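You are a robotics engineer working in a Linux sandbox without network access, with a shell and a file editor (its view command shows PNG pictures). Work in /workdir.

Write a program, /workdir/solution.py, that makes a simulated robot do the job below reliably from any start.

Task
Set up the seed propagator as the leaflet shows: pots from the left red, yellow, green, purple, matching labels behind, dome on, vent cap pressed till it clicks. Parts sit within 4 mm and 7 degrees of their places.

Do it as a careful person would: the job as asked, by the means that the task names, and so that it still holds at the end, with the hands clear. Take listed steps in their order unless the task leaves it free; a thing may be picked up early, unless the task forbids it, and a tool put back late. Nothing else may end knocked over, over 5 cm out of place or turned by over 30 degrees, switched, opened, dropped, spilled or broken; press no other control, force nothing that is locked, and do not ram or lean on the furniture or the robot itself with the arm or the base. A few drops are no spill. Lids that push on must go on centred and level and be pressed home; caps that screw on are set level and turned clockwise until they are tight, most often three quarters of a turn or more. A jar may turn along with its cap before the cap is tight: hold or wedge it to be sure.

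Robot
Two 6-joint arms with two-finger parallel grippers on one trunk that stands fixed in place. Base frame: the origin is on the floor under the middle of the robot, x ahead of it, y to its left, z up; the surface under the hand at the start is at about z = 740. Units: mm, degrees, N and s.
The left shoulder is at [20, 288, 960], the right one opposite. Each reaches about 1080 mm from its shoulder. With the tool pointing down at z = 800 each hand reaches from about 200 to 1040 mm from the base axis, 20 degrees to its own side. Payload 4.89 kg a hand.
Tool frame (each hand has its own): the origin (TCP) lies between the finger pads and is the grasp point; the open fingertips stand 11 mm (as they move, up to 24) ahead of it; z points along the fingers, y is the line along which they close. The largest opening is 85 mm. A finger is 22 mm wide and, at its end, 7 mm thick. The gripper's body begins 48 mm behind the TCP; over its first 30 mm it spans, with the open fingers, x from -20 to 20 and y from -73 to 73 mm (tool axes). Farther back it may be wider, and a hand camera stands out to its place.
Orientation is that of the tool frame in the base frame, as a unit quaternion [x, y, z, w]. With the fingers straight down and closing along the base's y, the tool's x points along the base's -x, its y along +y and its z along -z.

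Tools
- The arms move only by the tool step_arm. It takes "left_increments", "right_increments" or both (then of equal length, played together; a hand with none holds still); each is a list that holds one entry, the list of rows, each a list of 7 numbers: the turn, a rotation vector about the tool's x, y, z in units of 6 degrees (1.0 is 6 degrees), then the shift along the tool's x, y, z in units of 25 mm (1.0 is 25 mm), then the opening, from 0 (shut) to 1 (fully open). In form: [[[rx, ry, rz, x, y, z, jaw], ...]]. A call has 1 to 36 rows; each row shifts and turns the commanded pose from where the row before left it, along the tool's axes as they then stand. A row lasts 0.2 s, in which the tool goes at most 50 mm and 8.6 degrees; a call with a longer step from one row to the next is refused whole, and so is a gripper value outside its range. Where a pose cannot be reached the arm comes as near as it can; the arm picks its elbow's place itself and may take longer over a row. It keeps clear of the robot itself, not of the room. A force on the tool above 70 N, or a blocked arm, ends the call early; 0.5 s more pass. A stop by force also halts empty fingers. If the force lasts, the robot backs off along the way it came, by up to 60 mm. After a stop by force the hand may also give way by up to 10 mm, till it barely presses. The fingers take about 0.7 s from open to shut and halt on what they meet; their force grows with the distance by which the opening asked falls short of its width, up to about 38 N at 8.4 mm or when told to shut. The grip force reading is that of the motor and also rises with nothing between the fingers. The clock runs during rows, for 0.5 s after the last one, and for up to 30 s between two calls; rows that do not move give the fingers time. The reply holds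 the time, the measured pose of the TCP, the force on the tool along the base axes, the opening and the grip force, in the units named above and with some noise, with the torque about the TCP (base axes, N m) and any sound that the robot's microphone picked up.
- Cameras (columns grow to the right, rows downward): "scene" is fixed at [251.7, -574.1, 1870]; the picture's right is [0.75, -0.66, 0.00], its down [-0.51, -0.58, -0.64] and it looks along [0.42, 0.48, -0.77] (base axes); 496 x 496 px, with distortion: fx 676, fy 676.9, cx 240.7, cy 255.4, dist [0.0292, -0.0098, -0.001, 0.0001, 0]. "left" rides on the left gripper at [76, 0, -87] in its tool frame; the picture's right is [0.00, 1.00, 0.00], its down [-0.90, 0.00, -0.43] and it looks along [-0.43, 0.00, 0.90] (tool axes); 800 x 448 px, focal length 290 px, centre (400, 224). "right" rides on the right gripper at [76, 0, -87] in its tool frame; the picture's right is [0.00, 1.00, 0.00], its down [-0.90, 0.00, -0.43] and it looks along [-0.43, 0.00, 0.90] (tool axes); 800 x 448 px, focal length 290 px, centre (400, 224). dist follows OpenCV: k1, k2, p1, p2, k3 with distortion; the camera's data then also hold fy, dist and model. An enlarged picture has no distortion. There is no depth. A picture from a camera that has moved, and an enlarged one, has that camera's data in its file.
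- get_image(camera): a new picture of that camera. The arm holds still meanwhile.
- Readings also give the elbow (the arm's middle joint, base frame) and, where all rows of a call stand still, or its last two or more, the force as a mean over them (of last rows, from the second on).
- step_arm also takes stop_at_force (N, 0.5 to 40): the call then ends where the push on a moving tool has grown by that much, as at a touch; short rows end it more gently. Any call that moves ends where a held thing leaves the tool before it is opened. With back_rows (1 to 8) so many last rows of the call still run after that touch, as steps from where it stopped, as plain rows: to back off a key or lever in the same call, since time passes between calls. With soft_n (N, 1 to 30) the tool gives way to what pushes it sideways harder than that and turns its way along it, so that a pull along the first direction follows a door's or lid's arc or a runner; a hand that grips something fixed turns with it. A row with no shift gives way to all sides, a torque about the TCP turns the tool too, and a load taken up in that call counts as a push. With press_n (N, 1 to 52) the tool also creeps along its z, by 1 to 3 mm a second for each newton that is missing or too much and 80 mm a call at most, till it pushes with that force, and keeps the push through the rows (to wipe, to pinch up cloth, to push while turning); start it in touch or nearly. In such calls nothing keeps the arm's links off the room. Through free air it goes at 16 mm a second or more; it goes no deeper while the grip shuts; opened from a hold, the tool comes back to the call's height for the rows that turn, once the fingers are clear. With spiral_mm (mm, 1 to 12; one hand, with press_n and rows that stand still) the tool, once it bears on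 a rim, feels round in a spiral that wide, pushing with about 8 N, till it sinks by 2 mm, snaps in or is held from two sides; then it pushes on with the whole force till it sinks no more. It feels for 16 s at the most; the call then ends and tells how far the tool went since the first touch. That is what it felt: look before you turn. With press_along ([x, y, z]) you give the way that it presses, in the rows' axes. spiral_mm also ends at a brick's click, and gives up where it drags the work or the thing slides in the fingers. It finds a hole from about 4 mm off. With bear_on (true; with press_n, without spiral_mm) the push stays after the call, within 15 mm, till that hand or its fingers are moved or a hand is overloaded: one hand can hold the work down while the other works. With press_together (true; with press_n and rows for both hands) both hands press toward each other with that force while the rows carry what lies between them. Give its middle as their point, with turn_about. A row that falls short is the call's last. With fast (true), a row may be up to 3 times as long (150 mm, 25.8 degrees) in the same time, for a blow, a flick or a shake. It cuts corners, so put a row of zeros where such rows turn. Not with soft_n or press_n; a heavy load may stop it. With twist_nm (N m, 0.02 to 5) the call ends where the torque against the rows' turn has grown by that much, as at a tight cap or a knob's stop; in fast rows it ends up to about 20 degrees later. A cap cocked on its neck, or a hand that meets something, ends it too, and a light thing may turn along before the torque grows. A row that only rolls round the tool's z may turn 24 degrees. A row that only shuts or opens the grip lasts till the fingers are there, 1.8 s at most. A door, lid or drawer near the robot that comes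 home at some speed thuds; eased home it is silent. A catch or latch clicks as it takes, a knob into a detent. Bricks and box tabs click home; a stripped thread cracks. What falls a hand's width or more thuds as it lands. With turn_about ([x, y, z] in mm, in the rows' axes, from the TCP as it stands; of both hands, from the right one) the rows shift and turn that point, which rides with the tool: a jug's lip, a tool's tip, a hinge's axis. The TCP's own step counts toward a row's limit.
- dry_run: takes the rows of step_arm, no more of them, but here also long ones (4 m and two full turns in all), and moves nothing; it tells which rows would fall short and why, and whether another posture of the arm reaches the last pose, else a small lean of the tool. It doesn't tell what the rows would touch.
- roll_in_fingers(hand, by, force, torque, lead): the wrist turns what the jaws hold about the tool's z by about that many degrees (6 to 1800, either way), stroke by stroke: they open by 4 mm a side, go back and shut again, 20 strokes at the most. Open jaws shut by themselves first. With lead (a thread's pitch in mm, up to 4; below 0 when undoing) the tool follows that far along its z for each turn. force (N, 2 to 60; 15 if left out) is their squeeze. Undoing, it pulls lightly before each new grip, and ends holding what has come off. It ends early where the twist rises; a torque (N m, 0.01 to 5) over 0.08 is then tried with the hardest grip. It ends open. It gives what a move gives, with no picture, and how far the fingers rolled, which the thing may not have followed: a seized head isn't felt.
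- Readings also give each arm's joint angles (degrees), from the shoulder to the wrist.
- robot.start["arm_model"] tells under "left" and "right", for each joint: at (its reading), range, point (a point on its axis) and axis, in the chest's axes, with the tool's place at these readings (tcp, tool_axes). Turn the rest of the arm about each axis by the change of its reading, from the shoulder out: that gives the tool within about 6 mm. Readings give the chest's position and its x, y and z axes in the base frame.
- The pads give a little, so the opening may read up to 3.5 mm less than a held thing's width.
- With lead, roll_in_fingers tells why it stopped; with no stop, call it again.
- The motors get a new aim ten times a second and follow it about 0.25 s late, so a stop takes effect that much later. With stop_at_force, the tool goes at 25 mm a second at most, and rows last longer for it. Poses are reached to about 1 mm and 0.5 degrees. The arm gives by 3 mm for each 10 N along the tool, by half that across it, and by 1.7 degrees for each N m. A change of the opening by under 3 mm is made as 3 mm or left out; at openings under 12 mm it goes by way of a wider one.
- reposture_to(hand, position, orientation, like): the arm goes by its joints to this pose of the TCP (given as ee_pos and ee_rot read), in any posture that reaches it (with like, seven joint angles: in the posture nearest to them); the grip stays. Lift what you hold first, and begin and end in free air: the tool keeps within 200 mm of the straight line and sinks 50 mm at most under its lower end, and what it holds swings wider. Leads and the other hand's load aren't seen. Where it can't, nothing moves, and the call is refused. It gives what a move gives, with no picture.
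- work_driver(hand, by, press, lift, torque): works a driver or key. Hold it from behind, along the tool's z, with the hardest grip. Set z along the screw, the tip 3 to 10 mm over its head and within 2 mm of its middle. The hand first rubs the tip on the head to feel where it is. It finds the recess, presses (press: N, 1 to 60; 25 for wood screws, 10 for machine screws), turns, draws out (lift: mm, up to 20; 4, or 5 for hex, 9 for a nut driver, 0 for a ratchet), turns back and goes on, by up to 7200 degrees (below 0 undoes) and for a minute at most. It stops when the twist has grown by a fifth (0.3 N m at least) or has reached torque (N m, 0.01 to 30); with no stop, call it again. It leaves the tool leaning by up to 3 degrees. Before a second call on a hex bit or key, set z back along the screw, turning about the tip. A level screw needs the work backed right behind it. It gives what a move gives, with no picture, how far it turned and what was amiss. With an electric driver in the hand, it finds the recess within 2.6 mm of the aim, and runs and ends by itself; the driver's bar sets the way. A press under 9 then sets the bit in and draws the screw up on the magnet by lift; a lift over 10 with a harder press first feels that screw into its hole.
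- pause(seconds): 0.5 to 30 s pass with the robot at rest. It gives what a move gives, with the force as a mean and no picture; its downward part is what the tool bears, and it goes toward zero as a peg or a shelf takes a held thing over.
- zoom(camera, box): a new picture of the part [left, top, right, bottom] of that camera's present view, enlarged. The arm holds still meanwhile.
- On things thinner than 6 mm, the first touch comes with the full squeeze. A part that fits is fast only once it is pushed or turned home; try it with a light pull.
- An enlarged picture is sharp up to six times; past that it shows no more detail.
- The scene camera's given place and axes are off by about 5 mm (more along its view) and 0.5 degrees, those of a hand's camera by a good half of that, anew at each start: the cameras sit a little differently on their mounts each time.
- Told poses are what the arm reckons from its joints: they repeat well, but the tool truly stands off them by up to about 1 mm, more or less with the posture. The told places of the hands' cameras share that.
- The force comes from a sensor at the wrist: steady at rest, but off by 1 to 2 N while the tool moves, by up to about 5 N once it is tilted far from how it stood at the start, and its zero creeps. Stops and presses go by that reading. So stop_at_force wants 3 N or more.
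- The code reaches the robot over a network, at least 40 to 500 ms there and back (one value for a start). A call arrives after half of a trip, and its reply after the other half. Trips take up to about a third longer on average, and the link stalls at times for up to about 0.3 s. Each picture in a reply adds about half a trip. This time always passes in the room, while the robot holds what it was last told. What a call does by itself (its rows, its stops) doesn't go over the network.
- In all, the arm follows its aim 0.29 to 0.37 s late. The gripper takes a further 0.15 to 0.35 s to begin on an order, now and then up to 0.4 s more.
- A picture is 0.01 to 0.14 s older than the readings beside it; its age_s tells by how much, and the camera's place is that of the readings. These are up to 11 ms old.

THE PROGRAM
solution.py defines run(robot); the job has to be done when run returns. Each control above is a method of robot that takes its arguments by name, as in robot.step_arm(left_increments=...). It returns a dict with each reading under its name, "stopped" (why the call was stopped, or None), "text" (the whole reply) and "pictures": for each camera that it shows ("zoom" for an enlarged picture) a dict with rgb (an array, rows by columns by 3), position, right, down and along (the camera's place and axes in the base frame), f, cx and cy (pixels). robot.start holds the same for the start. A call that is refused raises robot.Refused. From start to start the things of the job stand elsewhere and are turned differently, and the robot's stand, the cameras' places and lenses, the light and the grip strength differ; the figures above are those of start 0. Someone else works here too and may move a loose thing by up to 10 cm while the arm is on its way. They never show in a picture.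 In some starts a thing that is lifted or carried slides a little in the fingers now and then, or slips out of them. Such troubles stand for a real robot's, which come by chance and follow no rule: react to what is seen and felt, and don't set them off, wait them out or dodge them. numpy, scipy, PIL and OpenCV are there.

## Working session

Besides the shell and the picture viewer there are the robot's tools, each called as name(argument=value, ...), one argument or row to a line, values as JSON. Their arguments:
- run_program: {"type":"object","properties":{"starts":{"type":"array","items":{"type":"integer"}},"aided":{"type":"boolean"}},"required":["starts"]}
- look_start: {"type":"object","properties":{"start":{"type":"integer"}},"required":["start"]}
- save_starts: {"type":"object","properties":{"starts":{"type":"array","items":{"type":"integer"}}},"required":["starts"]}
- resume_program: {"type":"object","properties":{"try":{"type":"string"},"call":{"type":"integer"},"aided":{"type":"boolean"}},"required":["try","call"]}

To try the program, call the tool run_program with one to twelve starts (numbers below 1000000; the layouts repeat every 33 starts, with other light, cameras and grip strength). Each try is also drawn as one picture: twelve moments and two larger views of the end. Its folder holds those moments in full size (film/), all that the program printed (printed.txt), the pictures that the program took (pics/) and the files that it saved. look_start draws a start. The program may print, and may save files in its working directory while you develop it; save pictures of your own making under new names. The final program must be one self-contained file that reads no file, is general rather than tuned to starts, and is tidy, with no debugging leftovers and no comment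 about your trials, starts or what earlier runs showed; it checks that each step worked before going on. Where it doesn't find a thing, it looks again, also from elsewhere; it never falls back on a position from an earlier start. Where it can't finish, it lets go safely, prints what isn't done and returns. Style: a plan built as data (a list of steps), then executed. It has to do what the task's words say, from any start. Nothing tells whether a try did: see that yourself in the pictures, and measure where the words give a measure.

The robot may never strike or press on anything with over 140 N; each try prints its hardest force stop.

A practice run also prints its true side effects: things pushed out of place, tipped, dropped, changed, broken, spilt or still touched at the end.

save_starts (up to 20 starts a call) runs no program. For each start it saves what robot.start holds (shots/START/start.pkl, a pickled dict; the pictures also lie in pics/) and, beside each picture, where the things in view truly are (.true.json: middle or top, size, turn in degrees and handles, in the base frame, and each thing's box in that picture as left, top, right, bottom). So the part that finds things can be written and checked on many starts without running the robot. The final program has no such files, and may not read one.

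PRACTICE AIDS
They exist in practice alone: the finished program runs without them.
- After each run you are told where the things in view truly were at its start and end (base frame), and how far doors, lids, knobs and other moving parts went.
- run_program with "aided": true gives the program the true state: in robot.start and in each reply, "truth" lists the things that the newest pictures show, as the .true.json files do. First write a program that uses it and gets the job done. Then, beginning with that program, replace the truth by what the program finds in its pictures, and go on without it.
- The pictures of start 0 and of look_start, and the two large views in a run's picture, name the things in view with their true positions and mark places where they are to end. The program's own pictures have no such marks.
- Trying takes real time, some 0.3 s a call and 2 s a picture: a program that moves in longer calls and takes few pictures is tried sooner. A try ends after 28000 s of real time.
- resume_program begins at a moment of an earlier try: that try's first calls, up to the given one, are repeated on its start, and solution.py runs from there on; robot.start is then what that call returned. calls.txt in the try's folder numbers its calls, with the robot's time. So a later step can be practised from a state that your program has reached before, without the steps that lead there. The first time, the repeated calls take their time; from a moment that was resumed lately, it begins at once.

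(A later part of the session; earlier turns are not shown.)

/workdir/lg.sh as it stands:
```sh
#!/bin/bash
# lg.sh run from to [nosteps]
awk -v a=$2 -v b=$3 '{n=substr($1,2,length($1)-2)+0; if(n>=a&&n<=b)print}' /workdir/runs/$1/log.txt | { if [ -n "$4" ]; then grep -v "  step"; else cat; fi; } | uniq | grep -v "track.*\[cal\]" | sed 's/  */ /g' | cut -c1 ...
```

run_program(
  starts=[1,3,4,5,6,7,8,9,10,11,12,13],
  aided=true,
)

```text
start 1: the program ran to its end; ended at 524 s after 263 calls; force stops 0; side effects: none; picture: runs/017_start1/film.png
truly, at the start (base frame, mm): stoneware trough middle [802.0, 90.0, 766.0], turned -90.0 degrees; pot plate middle [817.0, 326.0, 769.0], turned 0.0 degrees; clear dome middle [817.0, 454.0, 798.0], turned 0.0 degrees; red seedling pot middle [791.0, -212.0, 778.0], turned -88.0 degrees; tomato label middle [852.0, -123.0, 773.0], turned -88.0 degrees; yellow seedling pot middle [700.0, -129.0, 778.0], turned -88.0 degrees; pepper label middle [898.0, -207.0, 773.0], turned -88.0 degrees; green seedling pot middle [787.0, -126.0, 778.0], turned -88.0 degrees; basil label middle [856.0, -209.0, 773.0], turned -88.0 degrees; purple seedling pot middle [704.0, -215.0, 778.0], turned -88.0 degrees; eggplant label middle [894.0, -121.0, 773.0], turned -88.0 degrees; vent cap middle [942.0, -162.0, 760.0], turned -88.0 degrees; seedling board middle [814.0, -168.0, 753.0], turned -88.0 degrees; dome board middle [817.0, 390.0, 746.0], turned -90.0 degrees; yellow t-shirt middle [987.0, -385.0, 746.0], its own corners (two of the hem, then the upper outer ends) [[821.0, -509.0, 742.0], [1153.0, -509.0, 742.0], [1055.0, -406.0, 745.0], [918.0, -401.0, 745.0]], the middle of its top edge [987.0, -485.0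, 746.0], 51% lying open
truly, at the end (base frame, mm): stoneware trough middle [802.0, 90.0, 766.0], turned -90.0 degrees; pot plate middle [802.0, 90.0, 795.0], turned -90.0 degrees; clear dome middle [801.0, 89.0, 828.0], turned -90.0 degrees; red seedling pot middle [793.0, 201.0, 775.0], turned -58.0 degrees; tomato label middle [834.0, 201.0, 800.0], turned -90.0 degrees; yellow seedling pot middle [793.0, 135.0, 775.0], turned -98.0 degrees; pepper label middle [834.0, 135.0, 800.0], turned -91.0 degrees; green seedling pot middle [792.0, 46.0, 775.0], turned -58.0 degrees; basil label middle [833.0, 45.0, 800.0], turned -91.0 degrees; purple seedling pot middle [792.0, -20.0, 775.0], turned -48.0 degrees; eggplant label middle [833.0, -21.0, 800.0], turned -90.0 degrees; vent cap middle [801.0, 89.0, 876.0], turned -68.0 degrees; dome board middle [817.0, 390.0, 746.0], turned -90.0 degrees
calls 263 cpu 97

start 3: the program ran to its end; ended at 522 s after 264 calls; force stops 0; side effects: none; picture: runs/017_start3/film.png
truly, at the start (base frame, mm): stoneware trough middle [802.0, 140.0, 766.0], turned -90.0 degrees; pot plate middle [817.0, 376.0, 769.0], turned 0.0 degrees; clear dome middle [826.0, 498.0, 798.0], turned -178.0 degrees; red seedling pot middle [792.0, -163.0, 778.0], turned -90.0 degrees; tomato label middle [857.0, -77.0, 773.0], turned -90.0 degrees; yellow seedling pot middle [705.0, -77.0, 778.0], turned -90.0 degrees; pepper label middle [899.0, -163.0, 773.0], turned -90.0 degrees; green seedling pot middle [792.0, -77.0, 778.0], turned -90.0 degrees; basil label middle [857.0, -163.0, 773.0], turned -90.0 degrees; purple seedling pot middle [681.0, -150.0, 778.0], turned -99.0 degrees; eggplant label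 middle [899.0, -77.0, 773.0], turned -90.0 degrees; vent cap middle [945.0, -120.0, 760.0], turned -90.0 degrees; dome board middle [817.0, 440.0, 746.0], turned -90.0 degrees
truly, at the end (base frame, mm): stoneware trough middle [802.0, 140.0, 766.0], turned -90.0 degrees; pot plate middle [803.0, 140.0, 795.0], turned -90.0 degrees; clear dome middle [802.0, 141.0, 828.0], turned 90.0 degrees; red seedling pot middle [793.0, 251.0, 775.0], turned -10.0 degrees; tomato label middle [833.0, 251.0, 800.0], turned -88.0 degrees; yellow seedling pot middle [792.0, 185.0, 775.0], turned -110.0 degrees; pepper label middle [833.0, 185.0, 800.0], turned -90.0 degrees; green seedling pot middle [793.0, 95.0, 775.0], turned -70.0 degrees; basil label middle [834.0, 95.0, 800.0], turned -90.0 degrees; purple seedling pot middle [793.0, 30.0, 775.0], turned -59.0 degrees; eggplant label middle [834.0, 29.0, 800.0], turned -89.0 degrees; vent cap middle [802.0, 141.0, 876.0], turned -70.0 degrees
[50] gap first plate 10.1
[51] Trying to set the plate into the trough: the plate stuck 9 mm above its seat.
[61] gap first plate 10.3
calls 264 cpu 94

start 4: the program ran to its end; ended at 556 s after 271 calls; force stops 0; side effects: none; picture: runs/017_start4/film.png
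truly, at the start (base frame, mm): stoneware trough middle [802.0, 140.0, 766.0], turned -90.0 degrees; pot plate middle [817.0, 376.0, 769.0], turned 0.0 degrees; clear dome middle [817.0, 504.0, 798.0], turned 0.0 degrees; red seedling pot middle [779.0, -175.0, 778.0], turned -118.0 degrees; tomato label middle [857.0, -77.0, 773.0], turned -90.0 degrees; yellow seedling pot middle [705.0, -77.0, 778.0], turned -90.0 degrees; pepper label middle [899.0, -163.0, 773.0], turned -90.0 degrees; green seedling pot middle [792.0, -77.0, 778.0], turned -90.0 degrees; basil label middle [857.0, -163.0, 773.0], turned -90.0 degrees; purple seedling pot middle [705.0, -163.0, 778.0], turned -90.0 degrees; eggplant label middle [899.0, -77.0, 773.0], turned -90.0 degrees; vent cap middle [945.0, -120.0, 760.0], turned -90.0 degrees; dome board middle [817.0, 440.0, 746.0], turned -90.0 degrees; seedling board middle [817.0, -120.0, 753.0], turned -90.0 degrees; yellow t-shirt middle [987.0, -335.0, 746.0], its own corners (two of the hem, then the upper outer ends) [[821.0, -459.0, 742.0], [1153.0, -459.0, 742.0], [1055.0, -356.0, 745.0], [918.0, -351.0, 745.0]], the middle of its top edge [987.0, -435.0, 746.0], 51% lying open
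truly, at the end (base frame, mm): stoneware trough middle [802.0, 140.0, 766.0], turned -90.0 degrees; pot plate middle [802.0, 140.0, 795.0], turned -90.0 degrees; clear dome middle [802.0, 140.0, 828.0], turned -90.0 degrees; red seedling pot middle [793.0, 251.0, 775.0], turned -34.0 degrees; tomato label middle [834.0, 251.0, 800.0], turned -90.0 degrees; yellow seedling pot middle [792.0, 185.0, 775.0], turned -100.0 degrees; pepper label middle [834.0, 185.0, 800.0], turned -90.0 degrees; green seedling pot middle [791.0, 95.0, 775.0], turned -21.0 degrees; basil label middle [833.0, 95.0, 800.0], turned -90.0 degrees; purple seedling pot middle [791.0, 29.0, 775.0], turned -110.0 degrees; eggplant label middle [833.0, 29.0, 800.0], turned -89.0 degrees; vent cap middle [802.0, 140.0, 876.0], turned -71.0 degrees
calls 271 cpu 103

start 5: the program ran to its end; ended at 583 s after 263 calls; force stops 0; side effects: none; picture: runs/017_start5/film.png
truly, at the start (base frame, mm): stoneware trough middle [802.0, 240.0, 766.0], turned -90.0 degrees; pot plate middle [817.0, 476.0, 769.0], turned 0.0 degrees; clear dome middle [817.0, 604.0, 798.0], turned 0.0 degrees; red seedling pot middle [792.0, -63.0, 778.0], turned -90.0 degrees; tomato label middle [857.0, 23.0, 773.0], turned -90.0 degrees; yellow seedling pot middle [705.0, 23.0, 778.0], turned -90.0 degrees; pepper label middle [899.0, -63.0, 773.0], turned -90.0 degrees; green seedling pot middle [792.0, 23.0, 778.0], turned -90.0 degrees; basil label middle [857.0, -63.0, 773.0], turned -90.0 degrees; purple seedling pot middle [705.0, -63.0, 778.0], turned -90.0 degrees; eggplant label middle [899.0, 23.0, 773.0], turned -90.0 degrees; vent cap middle [934.0, -25.0, 760.0], turned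 -91.0 degrees; seedling board middle [817.0, -20.0, 753.0], turned -90.0 degrees
truly, at the end (base frame, mm): stoneware trough middle [802.0, 240.0, 766.0], turned -90.0 degrees; pot plate middle [802.0, 240.0, 795.0], turned -90.0 degrees; clear dome middle [802.0, 239.0, 828.0], turned -90.0 degrees; red seedling pot middle [793.0, 351.0, 775.0], turned -120.0 degrees; tomato label middle [834.0, 351.0, 800.0], turned -91.0 degrees; yellow seedling pot middle [793.0, 285.0, 775.0], turned -110.0 degrees; pepper label middle [834.0, 285.0, 800.0], turned -91.0 degrees; green seedling pot middle [793.0, 196.0, 775.0], turned -30.0 degrees; basil label middle [833.0, 195.0, 800.0], turned -91.0 degrees; purple seedling pot middle [790.0, 130.0, 775.0], turned -111.0 degrees; eggplant label middle [833.0, 129.0, 800.0], turned -92.0 degrees; vent cap middle [802.0, 239.0, 876.0], turned -71.0 degrees
truly, parts that move: laundry lamp switch turns from -12 (shut) to 12 (open) degrees: 12 at the start, 12 to 12 on the way, 12 at the end
calls 263 cpu 101

start 6: the program ran to its end; ended at 602 s after 286 calls; force stops 0; side effects: none; picture: runs/017_start6/film.png
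truly, at the start (base frame, mm): stoneware trough middle [802.0, 140.0, 766.0], turned -90.0 degrees; pot plate middle [817.0, 376.0, 769.0], turned 0.0 degrees; clear dome middle [817.0, 504.0, 798.0], turned 0.0 degrees; red seedling pot middle [792.0, -163.0, 778.0], turned -90.0 degrees; tomato label middle [857.0, -77.0, 773.0], turned -90.0 degrees; yellow seedling pot middle [705.0, -77.0, 778.0], turned -90.0 degrees; pepper label middle [899.0, -163.0, 773.0], turned -90.0 degrees; green seedling pot middle [792.0, -77.0, 778.0], turned -90.0 degrees; basil label middle [857.0, -163.0, 773.0], turned -90.0 degrees; purple seedling pot middle [705.0, -163.0, 778.0], turned -90.0 degrees; eggplant label middle [899.0, -77.0, 773.0], turned -90.0 degrees; vent cap middle [945.0, -120.0, 760.0], turned -90.0 degrees; seedling board middle [817.0, -120.0, 753.0], turned -90.0 degrees
truly, at the end (base frame, mm): stoneware trough middle [802.0, 140.0, 766.0], turned -90.0 degrees; pot plate middle [803.0, 140.0, 795.0], turned -90.0 degrees; clear dome middle [803.0, 140.0, 828.0], turned -90.0 degrees; red seedling pot middle [793.0, 252.0, 775.0], turned -60.0 degrees; tomato label middle [834.0, 251.0, 800.0], turned -90.0 degrees; yellow seedling pot middle [793.0, 185.0, 775.0], turned -100.0 degrees; pepper label middle [834.0, 185.0, 800.0], turned -89.0 degrees; green seedling pot middle [793.0, 95.0, 775.0], turned -20.0 degrees; basil label middle [834.0, 95.0, 800.0], turned -90.0 degrees; purple seedling pot middle [793.0, 29.0, 775.0], turned -60.0 degrees; eggplant label middle [834.0, 29.0, 800.0], turned -88.0 degrees; vent cap middle [803.0, 140.0, 876.0], turned -69.0 degrees
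[132] Trying to set the purple pot in: the purple pot slipped out of the fingers.
calls 286 cpu 106

start 7: the program ran to its end; ended at 204 s after 68 calls; force stops 0; side effects: none; picture: runs/017_start7/film.png
truly, at the start (base frame, mm): stoneware trough middle [852.0, 40.0, 766.0], turned -90.0 degrees; pot plate middle [867.0, 276.0, 769.0], turned 0.0 degrees; clear dome middle [867.0, 404.0, 798.0], turned 0.0 degrees; red seedling pot middle [842.0, -263.0, 778.0], turned -90.0 degrees; tomato label middle [907.0, -177.0, 773.0], turned -90.0 degrees; yellow seedling pot middle [755.0, -177.0, 778.0], turned -90.0 degrees; pepper label middle [949.0, -263.0, 773.0], turned -90.0 degrees; green seedling pot middle [830.0, -186.0, 778.0], turned 162.0 degrees; basil label middle [907.0, -263.0, 773.0], turned -90.0 degrees; purple seedling pot middle [755.0, -263.0, 778.0], turned -90.0 degrees; eggplant label middle [949.0, -177.0, 773.0], turned -90.0 degrees; vent cap middle [995.0, -220.0, 760.0], turned -90.0 degrees; seedling board middle [867.0, -220.0, 753.0], turned -90.0 degrees
truly, at the end (base frame, mm): stoneware trough middle [852.0, 40.0, 766.0], turned -90.0 degrees; pot plate middle [867.0, 276.0, 769.0], turned 0.0 degrees; clear dome middle [867.0, 404.0, 798.0], turned 0.0 degrees; red seedling pot middle [842.0, -263.0, 778.0], turned -90.0 degrees; tomato label middle [907.0, -177.0, 773.0], turned -90.0 degrees; yellow seedling pot middle [755.0, -177.0, 778.0], turned -90.0 degrees; pepper label middle [949.0, -263.0, 773.0], turned -90.0 degrees; green seedling pot middle [830.0, -186.0, 778.0], turned 162.0 degrees; basil label middle [907.0, -263.0, 773.0], turned -90.0 degrees; purple seedling pot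 middle [755.0, -263.0, 778.0], turned -90.0 degrees; eggplant label middle [949.0, -177.0, 773.0], turned -90.0 degrees; vent cap middle [995.0, -220.0, 760.0], turned -90.0 degrees; dome board middle [867.0, 340.0, 746.0], turned -90.0 degrees
truly, parts that move: breaker panel door turns from 0 (shut) to 100 (open) degrees: 0 at the start, 0 to 0 on the way, 0 at the end
[46] Trying to find all parts: the left arm was stopped: stopped in row 11 (left hand): the arm was blocked (forearm on something outside); the commanded pose is now the measured one.
[57] Trying to find all parts: the left arm was stopped: stopped in row 11 (left hand): the arm was blocked (forearm on something outside); the commanded pose is now the measured one.
[68] Trying to find all parts: the left arm was stopped: stopped in row 11 (left hand): the arm was blocked (forearm on something outside); the commanded pose is now the measured one.
[68] Not done: find all parts; set the plate into the trough; set the red pot in; set the yellow pot in; set the green pot in; set the purple pot in; stick the red label in; stick the yellow label in; stick the green label in; stick the purple label in; put the dome on; set the vent cap on; press the vent cap home; take the hands away
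calls 68 cpu 69

start 8: the program ran to its end; ended at 498 s after 255 calls; force stops 0; side effects: none; picture: runs/017_start8/film.png
truly, at the start (base frame, mm): stoneware trough middle [802.0, 140.0, 766.0], turned -90.0 degrees; pot plate middle [805.0, 388.0, 769.0], turned -1.0 degrees; clear dome middle [822.0, 544.0, 798.0], turned 3.0 degrees; red seedling pot middle [780.0, -171.0, 778.0], turned -171.0 degrees; tomato label middle [852.0, -67.0, 773.0], turned -88.0 degrees; yellow seedling pot middle [700.0, -72.0, 778.0], turned -88.0 degrees; pepper label middle [897.0, -152.0, 773.0], turned -88.0 degrees; green seedling pot middle [777.0, -74.0, 778.0], turned 129.0 degrees; basil label middle [855.0, -153.0, 773.0], turned -88.0 degrees; purple seedling pot middle [703.0, -158.0, 778.0], turned -88.0 degrees; eggplant label middle [894.0, -66.0, 773.0], turned -88.0 degrees; vent cap middle [941.0, -107.0, 760.0], turned -88.0 degrees; dome board middle [817.0, 440.0, 746.0], turned -90.0 degrees
truly, at the end (base frame, mm): stoneware trough middle [802.0, 140.0, 766.0], turned -90.0 degrees; pot plate middle [803.0, 140.0, 795.0], turned -90.0 degrees; clear dome middle [802.0, 139.0, 828.0], turned -90.0 degrees; red seedling pot middle [793.0, 252.0, 775.0], turned -91.0 degrees; tomato label middle [834.0, 251.0, 800.0], turned -90.0 degrees; yellow seedling pot middle [793.0, 185.0, 775.0], turned -98.0 degrees; pepper label middle [834.0, 185.0, 800.0], turned -91.0 degrees; green seedling pot middle [793.0, 95.0, 775.0], turned -161.0 degrees; basil label middle [834.0, 95.0, 800.0], turned -90.0 degrees; purple seedling pot middle [793.0, 29.0, 775.0], turned -49.0 degrees; eggplant label middle [834.0, 29.0, 800.0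], turned -90.0 degrees; vent cap middle [802.0, 139.0, 876.0], turned -68.0 degrees
truly, parts that move: laundry lamp switch turns from -12 (shut) to 12 (open) degrees: 12 at the start, 12 to 12 on the way, 12 at the end
calls 255 cpu 95

start 9: the program ran to its end; ended at 513 s after 256 calls; force stops 0; side effects: none; picture: runs/017_start9/film.png
truly, at the start (base frame, mm): stoneware trough middle [802.0, 140.0, 766.0], turned -90.0 degrees; pot plate middle [817.0, 376.0, 769.0], turned 0.0 degrees; clear dome middle [836.0, 531.0, 798.0], turned -162.0 degrees; red seedling pot middle [792.0, -163.0, 778.0], turned -90.0 degrees; tomato label middle [857.0, -77.0, 773.0], turned -90.0 degrees; yellow seedling pot middle [705.0, -77.0, 778.0], turned -90.0 degrees; pepper label middle [899.0, -163.0, 773.0], turned -90.0 degrees; green seedling pot middle [792.0, -77.0, 778.0], turned -90.0 degrees; basil label middle [857.0, -163.0, 773.0], turned -90.0 degrees; purple seedling pot middle [705.0, -163.0, 778.0], turned -90.0 degrees; eggplant label middle [899.0, -77.0, 773.0], turned -90.0 degrees; vent cap middle [945.0, -120.0, 760.0], turned -90.0 degrees; seedling board middle [817.0, -120.0, 753.0], turned -90.0 degrees
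truly, at the end (base frame, mm): stoneware trough middle [802.0, 140.0, 766.0], turned -90.0 degrees; pot plate middle [803.0, 140.0, 795.0], turned -90.0 degrees; clear dome middle [802.0, 139.0, 828.0], turned -90.0 degrees; red seedling pot middle [793.0, 251.0, 775.0], turned -60.0 degrees; tomato label middle [834.0, 251.0, 800.0], turned -90.0 degrees; yellow seedling pot middle [793.0, 185.0, 775.0], turned -100.0 degrees; pepper label middle [834.0, 185.0, 800.0], turned -90.0 degrees; green seedling pot middle [792.0, 95.0, 775.0], turned -20.0 degrees; basil label middle [834.0, 95.0, 800.0], turned -90.0 degrees; purple seedling pot middle [793.0, 29.0, 775.0], turned -50.0 degrees; eggplant label middle [834.0, 29.0, 800.0], turned -90.0 degrees; vent cap middle [802.0, 139.0, 876.0], turned -70.0 degrees
calls 256 cpu 94

start 10: the program ran to its end; ended at 189 s after 58 calls; force stops 0; side effects: pressed on laundry doorway with the arm or base; picture: runs/017_start10/film.png
truly, at the start (base frame, mm): stoneware trough middle [852.0, 40.0, 766.0], turned -90.0 degrees; pot plate middle [867.0, 276.0, 769.0], turned 0.0 degrees; clear dome middle [867.0, 404.0, 798.0], turned 0.0 degrees; red seedling pot middle [842.0, -263.0, 778.0], turned -90.0 degrees; tomato label middle [907.0, -177.0, 773.0], turned -90.0 degrees; yellow seedling pot middle [755.0, -177.0, 778.0], turned -90.0 degrees; pepper label middle [949.0, -263.0, 773.0], turned -90.0 degrees; green seedling pot middle [830.0, -180.0, 778.0], turned -176.0 degrees; basil label middle [907.0, -263.0, 773.0], turned -90.0 degrees; purple seedling pot middle [755.0, -263.0, 778.0], turned -90.0 degrees; eggplant label middle [949.0, -177.0, 773.0], turned -90.0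 degrees; vent cap middle [995.0, -220.0, 760.0], turned -90.0 degrees
truly, at the end (base frame, mm): stoneware trough middle [852.0, 40.0, 766.0], turned -90.0 degrees; pot plate middle [867.0, 276.0, 769.0], turned 0.0 degrees; clear dome middle [867.0, 404.0, 798.0], turned 0.0 degrees; red seedling pot middle [842.0, -263.0, 778.0], turned -90.0 degrees; tomato label middle [907.0, -177.0, 773.0], turned -90.0 degrees; yellow seedling pot middle [755.0, -177.0, 778.0], turned -90.0 degrees; pepper label middle [949.0, -263.0, 773.0], turned -90.0 degrees; green seedling pot middle [830.0, -180.0, 778.0], turned -176.0 degrees; basil label middle [907.0, -263.0, 773.0], turned -90.0 degrees; purple seedling pot middle [755.0, -263.0, 778.0], turned -90.0 degrees; eggplant label middle [949.0, -177.0, 773.0], turned -90.0 degrees; vent cap middle [995.0, -220.0, 760.0], turned -90.0 degrees; dome board middle [867.0, 340.0, 746.0], turned -90.0 degrees
truly, parts that move: laundry lamp switch turns from -12 (shut) to 12 (open) degrees: 12 at the start, 12 to 12 on the way, 12 at the end
[46] Trying to find all parts: the left arm was stopped: stopped in row 11 (left hand): the arm was blocked (forearm on something outside); the commanded pose is now the measured one.
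[57] Trying to find all parts: the left arm was stopped: stopped in row 11 (left hand): the arm was blocked (forearm on something outside); the commanded pose is now the measured one.
[58] Trying to find all parts: the left arm was stopped: stopped in row 3 (left hand): the arm was blocked; the commanded pose is now the measured one.
[58] Not done: find all parts; set the plate into the trough; set the red pot in; set the yellow pot in; set the green pot in; set the purple pot in; stick the red label in; stick the yellow label in; stick the green label in; stick the purple label in; put the dome on; set the vent cap on; press the vent cap home; take the hands away
calls 58 cpu 56

start 11: the program ran to its end; ended at 378 s after 120 calls; force stops 0; side effects: none; picture: runs/017_start11/film.png
truly, at the start (base frame, mm): stoneware trough middle [802.0, 140.0, 766.0], turned -90.0 degrees; pot plate middle [817.0, 376.0, 769.0], turned 0.0 degrees; clear dome middle [817.0, 504.0, 798.0], turned 0.0 degrees; red seedling pot middle [789.0, -160.0, 778.0], turned -4.0 degrees; tomato label middle [855.0, -63.0, 773.0], turned -91.0 degrees; yellow seedling pot middle [693.0, -70.0, 778.0], turned 16.0 degrees; pepper label middle [895.0, -150.0, 773.0], turned -91.0 degrees; green seedling pot middle [790.0, -62.0, 778.0], turned -91.0 degrees; basil label middle [853.0, -149.0, 773.0], turned -91.0 degrees; purple seedling pot middle [707.0, -156.0, 778.0], turned -37.0 degrees; eggplant label middle [897.0, -64.0, 773.0], turned -91.0 degrees; vent cap middle [942.0, -108.0, 760.0], turned -91.0 degrees
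truly, at the end (base frame, mm): stoneware trough middle [802.0, 140.0, 766.0], turned -90.0 degrees; pot plate middle [829.0, 348.0, 788.0], turned -12.0 degrees; clear dome middle [817.0, 504.0, 798.0], turned 0.0 degrees; red seedling pot middle [789.0, -160.0, 778.0], turned -4.0 degrees; tomato label middle [855.0, -63.0, 773.0], turned -91.0 degrees; yellow seedling pot middle [693.0, -70.0, 778.0], turned 16.0 degrees; pepper label middle [895.0, -150.0, 773.0], turned -91.0 degrees; green seedling pot middle [790.0, -62.0, 778.0], turned -91.0 degrees; basil label middle [853.0, -149.0, 773.0], turned -91.0 degrees; purple seedling pot middle [707.0, -156.0, 778.0], turned -37.0 degrees; vent cap middle [942.0, -108.0, 760.0], turned -91.0 degrees; seedling board middle [814.0, -106.0, 753.0], turned -91.0 degrees; yellow t-shirt middle [987.0, -335.0, 746.0], its own corners (two of the hem, then the upper outer ends) [[821.0, -459.0, 742.0], [1153.0, -459.0, 742.0], [1055.0, -356.0, 745.0], [918.0, -351.0, 745.0]], the middle of its top edge [987.0, -435.0, 746.0], 51% lying open
[48] Trying to set the plate into the trough: the plate slipped out of the fingers.
[84] Trying to set the plate into the trough: the plate is nowhere to be seen.
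[120] Trying to set the plate into the trough: the plate is nowhere to be seen.
[120] Not done: set the plate into the trough; set the red pot in; set the yellow pot in; set the green pot in; set the purple pot in; stick the red label in; stick the yellow label in; stick the green label in; stick the purple label in; put the dome on; set the vent cap on; press the vent cap home; take the hands away
calls 120 cpu 138

start 12: the program ran to its end; ended at 521 s after 258 calls; force stops 0; side effects: none; picture: runs/017_start12/film.png
truly, at the start (base frame, mm): stoneware trough middle [802.0, 140.0, 766.0], turned -90.0 degrees; pot plate middle [817.0, 376.0, 769.0], turned 0.0 degrees; clear dome middle [817.0, 504.0, 798.0], turned 0.0 degrees; red seedling pot middle [792.0, -163.0, 778.0], turned -90.0 degrees; tomato label middle [857.0, -77.0, 773.0], turned -90.0 degrees; yellow seedling pot middle [705.0, -77.0, 778.0], turned -90.0 degrees; pepper label middle [899.0, -163.0, 773.0], turned -90.0 degrees; green seedling pot middle [805.0, -70.0, 778.0], turned 29.0 degrees; basil label middle [857.0, -163.0, 773.0], turned -90.0 degrees; purple seedling pot middle [681.0, -154.0, 778.0], turned 60.0 degrees; eggplant label middle [899.0, -77.0, 773.0], turned -90.0 degrees; vent cap middle [945.0, -120.0, 760.0], turned -90.0 degrees; dome board middle [817.0, 440.0, 746.0], turned -90.0 degrees; seedling board middle [817.0, -120.0, 753.0], turned -90.0 degrees; propagator leaflet middle [1093.0, 137.0, 873.0], turned -90.0 degrees
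truly, at the end (base frame, mm): stoneware trough middle [802.0, 140.0, 766.0], turned -90.0 degrees; pot plate middle [803.0, 140.0, 795.0], turned -90.0 degrees; clear dome middle [803.0, 140.0, 828.0], turned -90.0 degrees; red seedling pot middle [793.0, 251.0, 775.0], turned -60.0 degrees; tomato label middle [834.0, 251.0, 800.0], turned -89.0 degrees; yellow seedling pot middle [792.0, 185.0, 775.0], turned -100.0 degrees; pepper label middle [834.0, 185.0, 800.0], turned -90.0 degrees; green seedling pot middle [793.0, 96.0, 775.0], turned 88.0 degrees; basil label middle [834.0, 95.0, 800.0], turned -89.0 degrees; purple seedling pot middle [792.0, 29.0, 775.0], turned 40.0 degrees; eggplant label middle [834.0, 29.0, 800.0], turned -90.0 degrees; vent cap middle [803.0, 140.0, 876.0], turned -71.0 degrees; laundry lamp switch middle [590.0, 766.0, 1101.0], turned to 12.0 degrees (shut -12.0, open 12.0)
truly, parts that move: laundry lamp switch turns from -12 (shut) to 12 (open) degrees: 12 at the start, 12 to 12 on the way, 12 at the end
calls 258 cpu 96

start 13: the program ran to its end; ended at 625 s after 284 calls; force stops 0; side effects: none; picture: runs/017_start13/film.png
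truly, at the start (base frame, mm): stoneware trough middle [802.0, 40.0, 766.0], turned -90.0 degrees; pot plate middle [815.0, 272.0, 769.0], turned 1.0 degrees; clear dome middle [812.0, 400.0, 798.0], turned 1.0 degrees; red seedling pot middle [790.0, -269.0, 778.0], turned -90.0 degrees; tomato label middle [854.0, -183.0, 773.0], turned -90.0 degrees; yellow seedling pot middle [717.0, -182.0, 778.0], turned 3.0 degrees; pepper label middle [897.0, -269.0, 773.0], turned -90.0 degrees; green seedling pot middle [811.0, -176.0, 778.0], turned -2.0 degrees; basil label middle [855.0, -269.0, 773.0], turned -90.0 degrees; purple seedling pot middle [703.0, -270.0, 778.0], turned -90.0 degrees; eggplant label middle [896.0, -183.0, 773.0], turned -90.0 degrees; vent cap middle [943.0, -226.0, 760.0], turned -90.0 degrees; dome board middle [814.0, 336.0, 746.0], turned -89.0 degrees; seedling board middle [815.0, -226.0, 753.0], turned -90.0 degrees
truly, at the end (base frame, mm): stoneware trough middle [802.0, 40.0, 766.0], turned -90.0 degrees; pot plate middle [803.0, 39.0, 795.0], turned -90.0 degrees; clear dome middle [803.0, 39.0, 828.0], turned -90.0 degrees; red seedling pot middle [794.0, 151.0, 775.0], turned -40.0 degrees; tomato label middle [834.0, 151.0, 800.0], turned -90.0 degrees; yellow seedling pot middle [794.0, 84.0, 775.0], turned -4.0 degrees; pepper label middle [834.0, 85.0, 800.0], turned -91.0 degrees; green seedling pot middle [794.0, -6.0, 775.0], turned 28.0 degrees; basil label middle [834.0, -6.0, 800.0], turned -89.0 degrees; purple seedling pot middle [794.0, -72.0, 775.0], turned -40.0 degrees; eggplant label middle [834.0, -72.0, 800.0], turned -90.0 degrees; vent cap middle [803.0, 39.0, 876.0], turned -70.0 degrees; laundry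 lamp switch middle [590.0, 666.0, 1101.0], turned to 12.0 degrees (shut -12.0, open 12.0); dome board middle [814.0, 336.0, 746.0], turned -89.0 degrees
truly, parts that move: laundry lamp switch turns from -12 (shut) to 12 (open) degrees: 12 at the start, 12 to 12 on the way, 12 at the end; breaker panel door turns from 0 (shut) to 100 (open) degrees: 0 at the start, 0 to 0 on the way, 0 at the end
[46] Trying to find all parts: the left arm was stopped: stopped in row 10 (left hand): the arm was blocked (forearm on something outside); the commanded pose is now the measured one.
[57] Trying to find all parts: the left arm was stopped: stopped in row 10 (left hand): the arm was blocked (forearm on something outside); the commanded pose is now the measured one.
calls 284 cpu 112
```

```bash
cd /workdir && for s in 7 10 13; do echo == $s; ./lg.sh 017_start$s 34 47 | grep -v "^\[3[4]\] track" | cut -c1-150 | grep -v " no h.* s0.[0-4]"; done
```

```text
== 7
[34] mount [-0.45 -1.79 -3.13] [ 0.12 0.07 -0.28] misfit 0.22 28 [('red pot', 'ERR [0.5 0.2 1.1] 0.0 tilt 0.1/0'), ('yellow pot', 'ERR [0.4 0.2 1.2] 0
[34] mount [-0.45 -1.84 -3.14] [ 0.11 0.07 -0.28] misfit 0.22 28 [('red pot', 'ERR [0.5 0.2 1.1] 0.0 tilt 0.1/0'), ('yellow pot', 'ERR [0.5 0.2 1.1] 0
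[35] step right 22 [450.2, -349.1, 1001.4] F [0.2, 0.6, 0.1] w 85.1 t 86.0 
[36] step left 12 [779.8, 351.1, 1079.9] F [-0.8, 0.9, 0.5] w 85.1 t 89.1 
[37] search dome OK h1.00 s0.87 c1.00 m0.60 [865.8 403.6 752. ] 179.9 t0.3 ERR [-1. -0.5 0.5] -0.1 tilt 0.3/0
[37] search dome OK h1.00 s0.69 c1.00 m0.55 [868.3 406.8 746. ] 0.2 t0.7 ERR [ 1.4 2.3 -5.5] 0.2 tilt 0.7/0
[37] search cap OK h0.78 s0.51 c0.54 m0.37 [910. 266.3 752. ] 0.0 t0.0 ERR [-85. 486.3 0. ] 0.0 tilt 0.0/0
[37] search cap OK h0.50 s0.58 c0.49 m0.31 [908.7 264.1 739.7] -0.0 t0.0 ERR [-86.3 484.1 -12.3] 0.0 tilt 0.0/0
[38] step left 12 [784.0, 130.6, 1088.0] F [0.1, 1.4, 0.6] w 85.1 t 104.1 
[39] search trough OK h1.00 s0.99 c0.81 m0.75 [851. 39.5 740.1] 89.9 t0.1 ERR [-1. -0.6 0.1] -0.1 tilt 0.1/0
[39] search red label OK h1.00 s0.81 c0.95 m0.55 [ 905.7 -178.5 751.8] 90.6 t0.1 ERR [-1.3 -1.5 0.3] 0.6 tilt 0.1/0
[39] search red label OK h1.00 s0.84 c0.95 m0.57 [ 911.8 -187.8 739.8] 89.8 t0.0 ERR [ 4.8 -10.8 -11.7] -0.2 tilt 0.0/0
[39] search yellow label no h1.00 s0.95 c0.25 m0.15 [714.4 241.2 752. ] 89.7 t0.3 ERR [-2.347e+02 5.042e+02 5.000e-01] -0.3 tilt 0.3/0
[39] search yellow label no h0.93 s0.50 c0.63 m0.36 [711.9 402.8 740. ] 91.6 t0.0 ERR [-237.1 665.8 -11.5] 1.6 tilt 0.0/0
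[39] search purple label OK h1.00 s0.77 c0.80 m0.61 [ 947.7 -177.5 752. ] 89.0 t0.1 ERR [-1.3 -0.5 0.5] -1.0 tilt 0.1/0
[39] search purple label OK h1.00 s0.78 c0.78 m0.58 [ 954.4 -184.3 740.5] 90.1 t0.0 ERR [ 5.4 -7.3 -11. ] 0.1 tilt 0.0/0
[39] search cap OK h0.69 s0.93 c0.60 m0.58 [ 993.2 -220. 752.1] -0.0 t0.0 ERR [-1.8 -0.1 0.1] 0.0 tilt 0.0/0
[39] search cap OK h0.69 s0.91 c0.52 m0.50 [1001.1 -229.9 740.2] 0.0 t0.0 ERR [ 6.1 -9.9 -11.8] 0.0 tilt 0.0/0
[40] step left 13 [451.1, 350.8, 999.8] F [0.4, 0.3, -0.1] w 85.1 t 118.0 
[41] step right 12 [760.3, -141.3, 1067.6] F [-0.5, 0.1, 0.5] w 85.1 t 121.2 
[42] search green label OK h1.00 s0.98 c0.95 m0.66 [ 907.9 -262.5 752. ] 89.9 t0.1 ERR [0.9 0.5 0.5] -0.1 tilt 0.1/0
[42] search green label OK h1.00 s0.91 c0.95 m0.68 [ 915. -266.3 740.1] 88.9 t0.0 ERR [ 8. -3.3 -11.4] -1.1 tilt 0.0/0
[42] search cap OK h0.84 s0.53 c0.56 m0.28 [ 941.8 -256.4 752. ] 0.0 t0.0 ERR [-53.2 -36.4 -0. ] 0.0 tilt 0.0/0
[42] search cap OK h0.89 s0.52 c0.53 m0.30 [ 950.2 -259.8 740.1] 0.0 t0.0 ERR [-44.8 -39.8 -11.9] 0.0 tilt 0.0/0
[43] step right 7 [888.0, -139.3, 970.0] F [-0.4, 0.6, 0.3] w 85.1 t 129.3 
[44] search yellow label OK h1.00 s0.57 c0.50 m0.46 [ 939.8 -143.5 740. ] 0.6 t0.3 ERR [ -9.2 119.6 -11.5] -89.4 tilt 0.3/0
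[44] search cap OK h1.00 s0.87 c0.61 m0.60 [ 995.9 -219.5 752. ] -0.0 t0.0 ERR [ 0.9 0.5 -0. ] 0.0 tilt 0.0/0
[45] step right 14 [450.1, -351.5, 997.5] F [0.1, 1.2, 0.4] w 85.1 t 136.3 
[46] step left 11 [658.4, 563.4, 995.4] F [0.3, 0.0, 1.1] w 85.1 t 140.1 stopped in row 11 (left hand): the arm was blocked (forearm on something outs
[46] PRINT Trying to find all parts: the left arm was stopped: stopped in row 11 (left hand): the arm was blocked (forearm on something outside); the 
[47] step left 12 [780.1, 350.4, 1080.0] F [0.3, 1.4, 0.0] w 85.1 t 143.3 ['stops so far: 1']
== 10
[34] mount [ 0.53 -2.67 3.89] [ 0.05 0.03 -0.39] misfit 0.31 28 [('red pot', 'ERR [ 0.9 -0.4 0.2] 0.0 tilt 0.2/0'), ('yellow pot', 'ERR [ 1. -0.2 0.2]
[34] mount [ 0.54 -2.7 3.88] [ 0.05 0.03 -0.39] misfit 0.31 28 [('red pot', 'ERR [ 1. -0.4 0.2] 0.0 tilt 0.2/0'), ('yellow pot', 'ERR [ 1. -0.1 0.2] 0
[35] step right 22 [450.7, -349.9, 1001.3] F [0.6, 0.8, 0.1] w 85.2 t 96.3 
[36] step left 12 [779.3, 349.3, 1080.4] F [0.3, 0.4, 0.0] w 85.2 t 99.9 
[37] search dome OK h1.00 s0.91 c1.00 m0.60 [866.1 404.8 752.7] 0.2 t0.4 ERR [-0.6 0.7 1.2] 0.2 tilt 0.4/0
[37] search dome OK h1.00 s0.81 c1.00 m0.56 [868.5 405.9 747.8] 0.1 t0.4 ERR [ 1.5 2.2 -3.7] 0.1 tilt 0.4/0
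[37] search yellow label OK h1.00 s0.52 c0.44 m0.30 [893.9 223. 739.9] 0.2 t0.2 ERR [-55.1 486.1 -11.6] -89.8 tilt 0.2/0
[38] step left 12 [783.9, 129.6, 1086.6] F [0.5, 0.2, -0.2] w 85.2 t 114.5 
[39] search trough OK h1.00 s0.95 c0.89 m0.74 [851.9 40.5 740.5] 90.1 t0.1 ERR [-0.1 0.6 0.5] 0.1 tilt 0.1/0
[39] search red label OK h1.00 s0.91 c0.96 m0.61 [ 907.5 -177.4 751.7] 89.9 t0.1 ERR [ 0.5 -0.4 0.2] -0.1 tilt 0.1/0
[39] search red label OK h1.00 s0.84 c0.96 m0.63 [ 913.8 -186.5 739.7] 89.2 t0.1 ERR [ 6.8 -9.5 -11.8] -0.8 tilt 0.1/0
[39] search green label no h0.53 s0.65 c0.36 m0.13 [ 811.5 -186.6 740.1] 98.4 t0.0 ERR [-95.5 76.4 -11.4] 8.4 tilt 0.0/0
[39] search purple label OK h1.00 s0.86 c0.96 m0.58 [ 949.4 -175.8 752.4] 89.1 t0.0 ERR [0.4 1.2 0.9] -0.9 tilt 0.0/0
[39] search purple label OK h1.00 s0.63 c0.94 m0.58 [ 958.2 -187. 739.7] 86.6 t0.1 ERR [ 9.2 -10. -11.8] -3.4 tilt 0.1/0
[39] search cap OK h0.57 s0.87 c0.82 m0.61 [ 995.1 -218.9 752.2] -0.0 t0.0 ERR [0.1 1.1 0.2] 0.0 tilt 0.0/0
[39] search cap OK h0.57 s0.91 c0.82 m0.60 [1002.7 -228.8 740.5] 0.0 t0.0 ERR [ 7.7 -8.8 -11.5] 0.0 tilt 0.0/0
[40] step left 13 [448.7, 348.8, 999.6] F [0.4, -0.4, -0.2] w 85.2 t 129.1 
[41] step right 12 [758.9, -139.9, 1067.1] F [-0.3, 0.3, 0.0] w 85.2 t 132.6 
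[42] search green label OK h1.00 s0.92 c0.98 m0.65 [ 908.1 -263.7 751.8] 90.0 t0.1 ERR [ 1.1 -0.7 0.3] 0.0 tilt 0.1/0
[42] search green label OK h1.00 s0.89 c0.98 m0.67 [ 915.2 -267.7 740.1] 89.1 t0.1 ERR [ 8.2 -4.7 -11.4] -0.9 tilt 0.1/0
[42] search cap OK h0.60 s0.56 c0.61 m0.28 [ 935.4 -169.9 740.2] -0.0 t0.0 ERR [-59.6 50.1 -11.8] 0.0 tilt 0.0/0
[43] step right 7 [888.1, -140.5, 969.6] F [-0.1, 1.1, 0.3] w 85.2 t 141.2 
[44] search yellow label no h1.00 s0.71 c0.01 m0.14 [ 966.6 -142.3 751.9] 179.8 t0.1 ERR [ 17.6 120.8 0.4] 89.8 tilt 0.1/0
[44] search yellow label no h1.00 s0.61 c0.35 m0.39 [ 937.7 -144.5 740. ] 179.4 t0.3 ERR [-11.3 118.6 -11.5] 89.4 tilt 0.3/0
[44] search cap OK h1.00 s0.93 c0.88 m0.68 [ 995.8 -220.5 751.7] 0.0 t0.0 ERR [ 0.8 -0.5 -0.3] 0.0 tilt 0.0/0
[44] search cap OK h1.00 s0.55 c0.86 m0.66 [1002.6 -223.3 741.1] 0.0 t0.0 ERR [ 7.6 -3.3 -10.9] 0.0 tilt 0.0/0
[45] step right 14 [450.1, -349.2, 998.8] F [0.5, 0.7, -0.8] w 85.2 t 148.5 
[46] step left 11 [661.7, 561.2, 997.2] F [1.3, 0.6, -0.6] w 85.2 t 152.7 stopped in row 11 (left hand): the arm was blocked (forearm on something out
[46] PRINT Trying to find all parts: the left arm was stopped: stopped in row 11 (left hand): the arm was blocked (forearm on something outside); the 
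[47] step left 12 [779.6, 350.7, 1079.5] F [0.9, 0.6, -0.5] w 85.2 t 156.2 ['hardest press of base, trunk or arm so far: 196 N', 'stops so far: 1']
== 13
[34] mount [-0.65 1.82 1.97] [ 0.14 -0.06 0.13] misfit 0.33 28 [('red pot', 'ERR [ 0.7 -0.5 1.7] 0.0 tilt 0.1/0'), ('yellow pot', 'ERR [ 1.3 -0.9 1.6]
[34] mount [-0.63 1.78 1.96] [ 0.13 -0.06 0.13] misfit 0.33 28 [('red pot', 'ERR [ 0.8 -0.6 1.7] 0.0 tilt 0.2/0'), ('yellow pot', 'ERR [ 1.3 -0.9 1.6]
[35] step right 22 [449.8, -349.5, 999.4] F [1.5, -0.6, -1.0] w 85.1 t 91.2 
[36] step left 12 [780.9, 351.4, 1078.3] F [-0.3, -1.3, 0.2] w 85.1 t 94.5 
[37] search dome OK h1.00 s0.93 c1.00 m0.63 [811.4 399.7 753. ] -178.8 t0.2 ERR [-0.6 -0.4 1.5] 0.2 tilt 0.2/0
[37] search dome OK h1.00 s0.77 c1.00 m0.61 [811.3 400.8 750.6] 1.5 t0.6 ERR [-0.4 0.5 -0.9] 0.5 tilt 0.6/0
[37] search yellow label no h1.00 s0.50 c0.25 m0.11 [876.9 222.7 752. ] 0.1 t0.3 ERR [-20.1 491.6 0.5] -89.9 tilt 0.3/0
[38] step left 12 [784.7, 130.4, 1088.0] F [0.7, 0.5, -0.2] w 85.1 t 109.8 
[39] search trough OK h1.00 s1.00 c0.96 m0.79 [801.2 39.5 740.3] 90.0 t0.1 ERR [-0.8 -0.5 0.3] 0.0 tilt 0.1/0
[39] search red label OK h1.00 s0.83 c0.71 m0.63 [ 853.9 -183.8 751.9] 89.9 t0.0 ERR [-0.1 -0.8 0.4] -0.1 tilt 0.0/0
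[39] search red label OK h1.00 s0.84 c0.70 m0.67 [ 858.3 -193.4 740. ] 90.4 t0.1 ERR [ 4.3 -10.4 -11.5] 0.4 tilt 0.1/0
[39] search yellow label no h1.00 s0.52 c0.34 m0.14 [ 844.9 -175.8 752.1] 103.6 t0.0 ERR [-52.1 93.2 0.6] 13.6 tilt 0.0/0
[39] search green label OK h0.31 s0.67 c0.75 m0.46 [ 791.6 -193.5 752. ] 95.2 t0.0 ERR [-63.4 75.5 0.5] 5.2 tilt 0.0/0
[39] search green label OK h0.51 s0.57 c0.56 m0.28 [ 791.8 -196.7 740. ] 101.2 t0.0 ERR [-63.2 72.3 -11.5] 11.2 tilt 0.0/0
[39] search purple label OK h1.00 s0.86 c0.91 m0.64 [ 895.7 -183.6 752.2] 90.1 t0.0 ERR [-0.3 -0.6 0.7] 0.1 tilt 0.0/0
[39] search purple label OK h1.00 s0.83 c0.91 m0.64 [ 901.8 -194. 739.7] 88.9 t0.1 ERR [ 5.9 -10.9 -11.8] -1.1 tilt 0.1/0
[39] search cap OK h1.00 s0.90 c0.71 m0.67 [ 942. -226.5 752. ] -0.0 t0.0 ERR [-1. -0.5 0. ] 0.0 tilt 0.0/0
[39] search cap OK h1.00 s0.82 c0.71 m0.69 [ 948. -235. 741.6] 0.0 t0.1 ERR [ 4.9 -9. -10.4] 0.0 tilt 0.1/0
[40] step left 13 [449.9, 349.0, 999.6] F [1.5, 0.0, 0.1] w 85.1 t 124.6 
[41] step right 12 [758.8, -140.0, 1069.6] F [0.5, -0.5, -0.7] w 85.1 t 128.0 
[42] search yellow label OK h1.00 s0.92 c0.91 m0.60 [ 899.2 -269.8 751.8] 89.8 t0.1 ERR [ 2.2 -0.7 0.3] -0.2 tilt 0.1/0
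[42] search yellow label OK h1.00 s0.78 c0.88 m0.59 [ 906. -273.7 739.9] 88.3 t0.1 ERR [ 9. -4.7 -11.6] -1.7 tilt 0.1/0
[42] search green label no h0.75 s0.76 c0.33 m0.29 [ 830.3 -151.6 752. ] -0.4 t0.2 ERR [-24.7 117.5 0.5] 89.6 tilt 0.2/0
[42] search green label no h0.79 s0.71 c0.39 m0.27 [ 821.3 -152. 740. ] 178.2 t0.1 ERR [-33.7 117. -11.5] 88.2 tilt 0.1/0
[43] step right 7 [888.5, -140.6, 970.7] F [0.9, -0.3, -0.5] w 85.1 t 134.8 
[44] search green label OK h1.00 s0.71 c0.65 m0.48 [ 856. -269.4 752.2] 89.8 t0.1 ERR [ 1.1 -0.4 0.7] -0.2 tilt 0.1/0
[44] search green label OK h1.00 s0.59 c0.64 m0.42 [ 858.6 -275.7 740.1] 89.0 t0.1 ERR [ 3.7 -6.7 -11.4] -1.0 tilt 0.1/0
[45] step right 14 [450.1, -350.1, 1000.8] F [1.0, -0.4, -0.9] w 85.1 t 140.7 
[46] step left 11 [646.0, 537.6, 997.7] F [1.6, 0.7, 0.9] w 85.1 t 144.5 stopped in row 10 (left hand): the arm was blocked (forearm on something outs
[46] PRINT Trying to find all parts: the left arm was stopped: stopped in row 10 (left hand): the arm was blocked (forearm on something outside); the 
[47] step left 12 [780.0, 351.0, 1079.5] F [-0.3, -0.6, -0.4] w 85.1 t 147.8 ['hardest press of base, trunk or arm so far: 31 N', 'stops so far: 1']
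```

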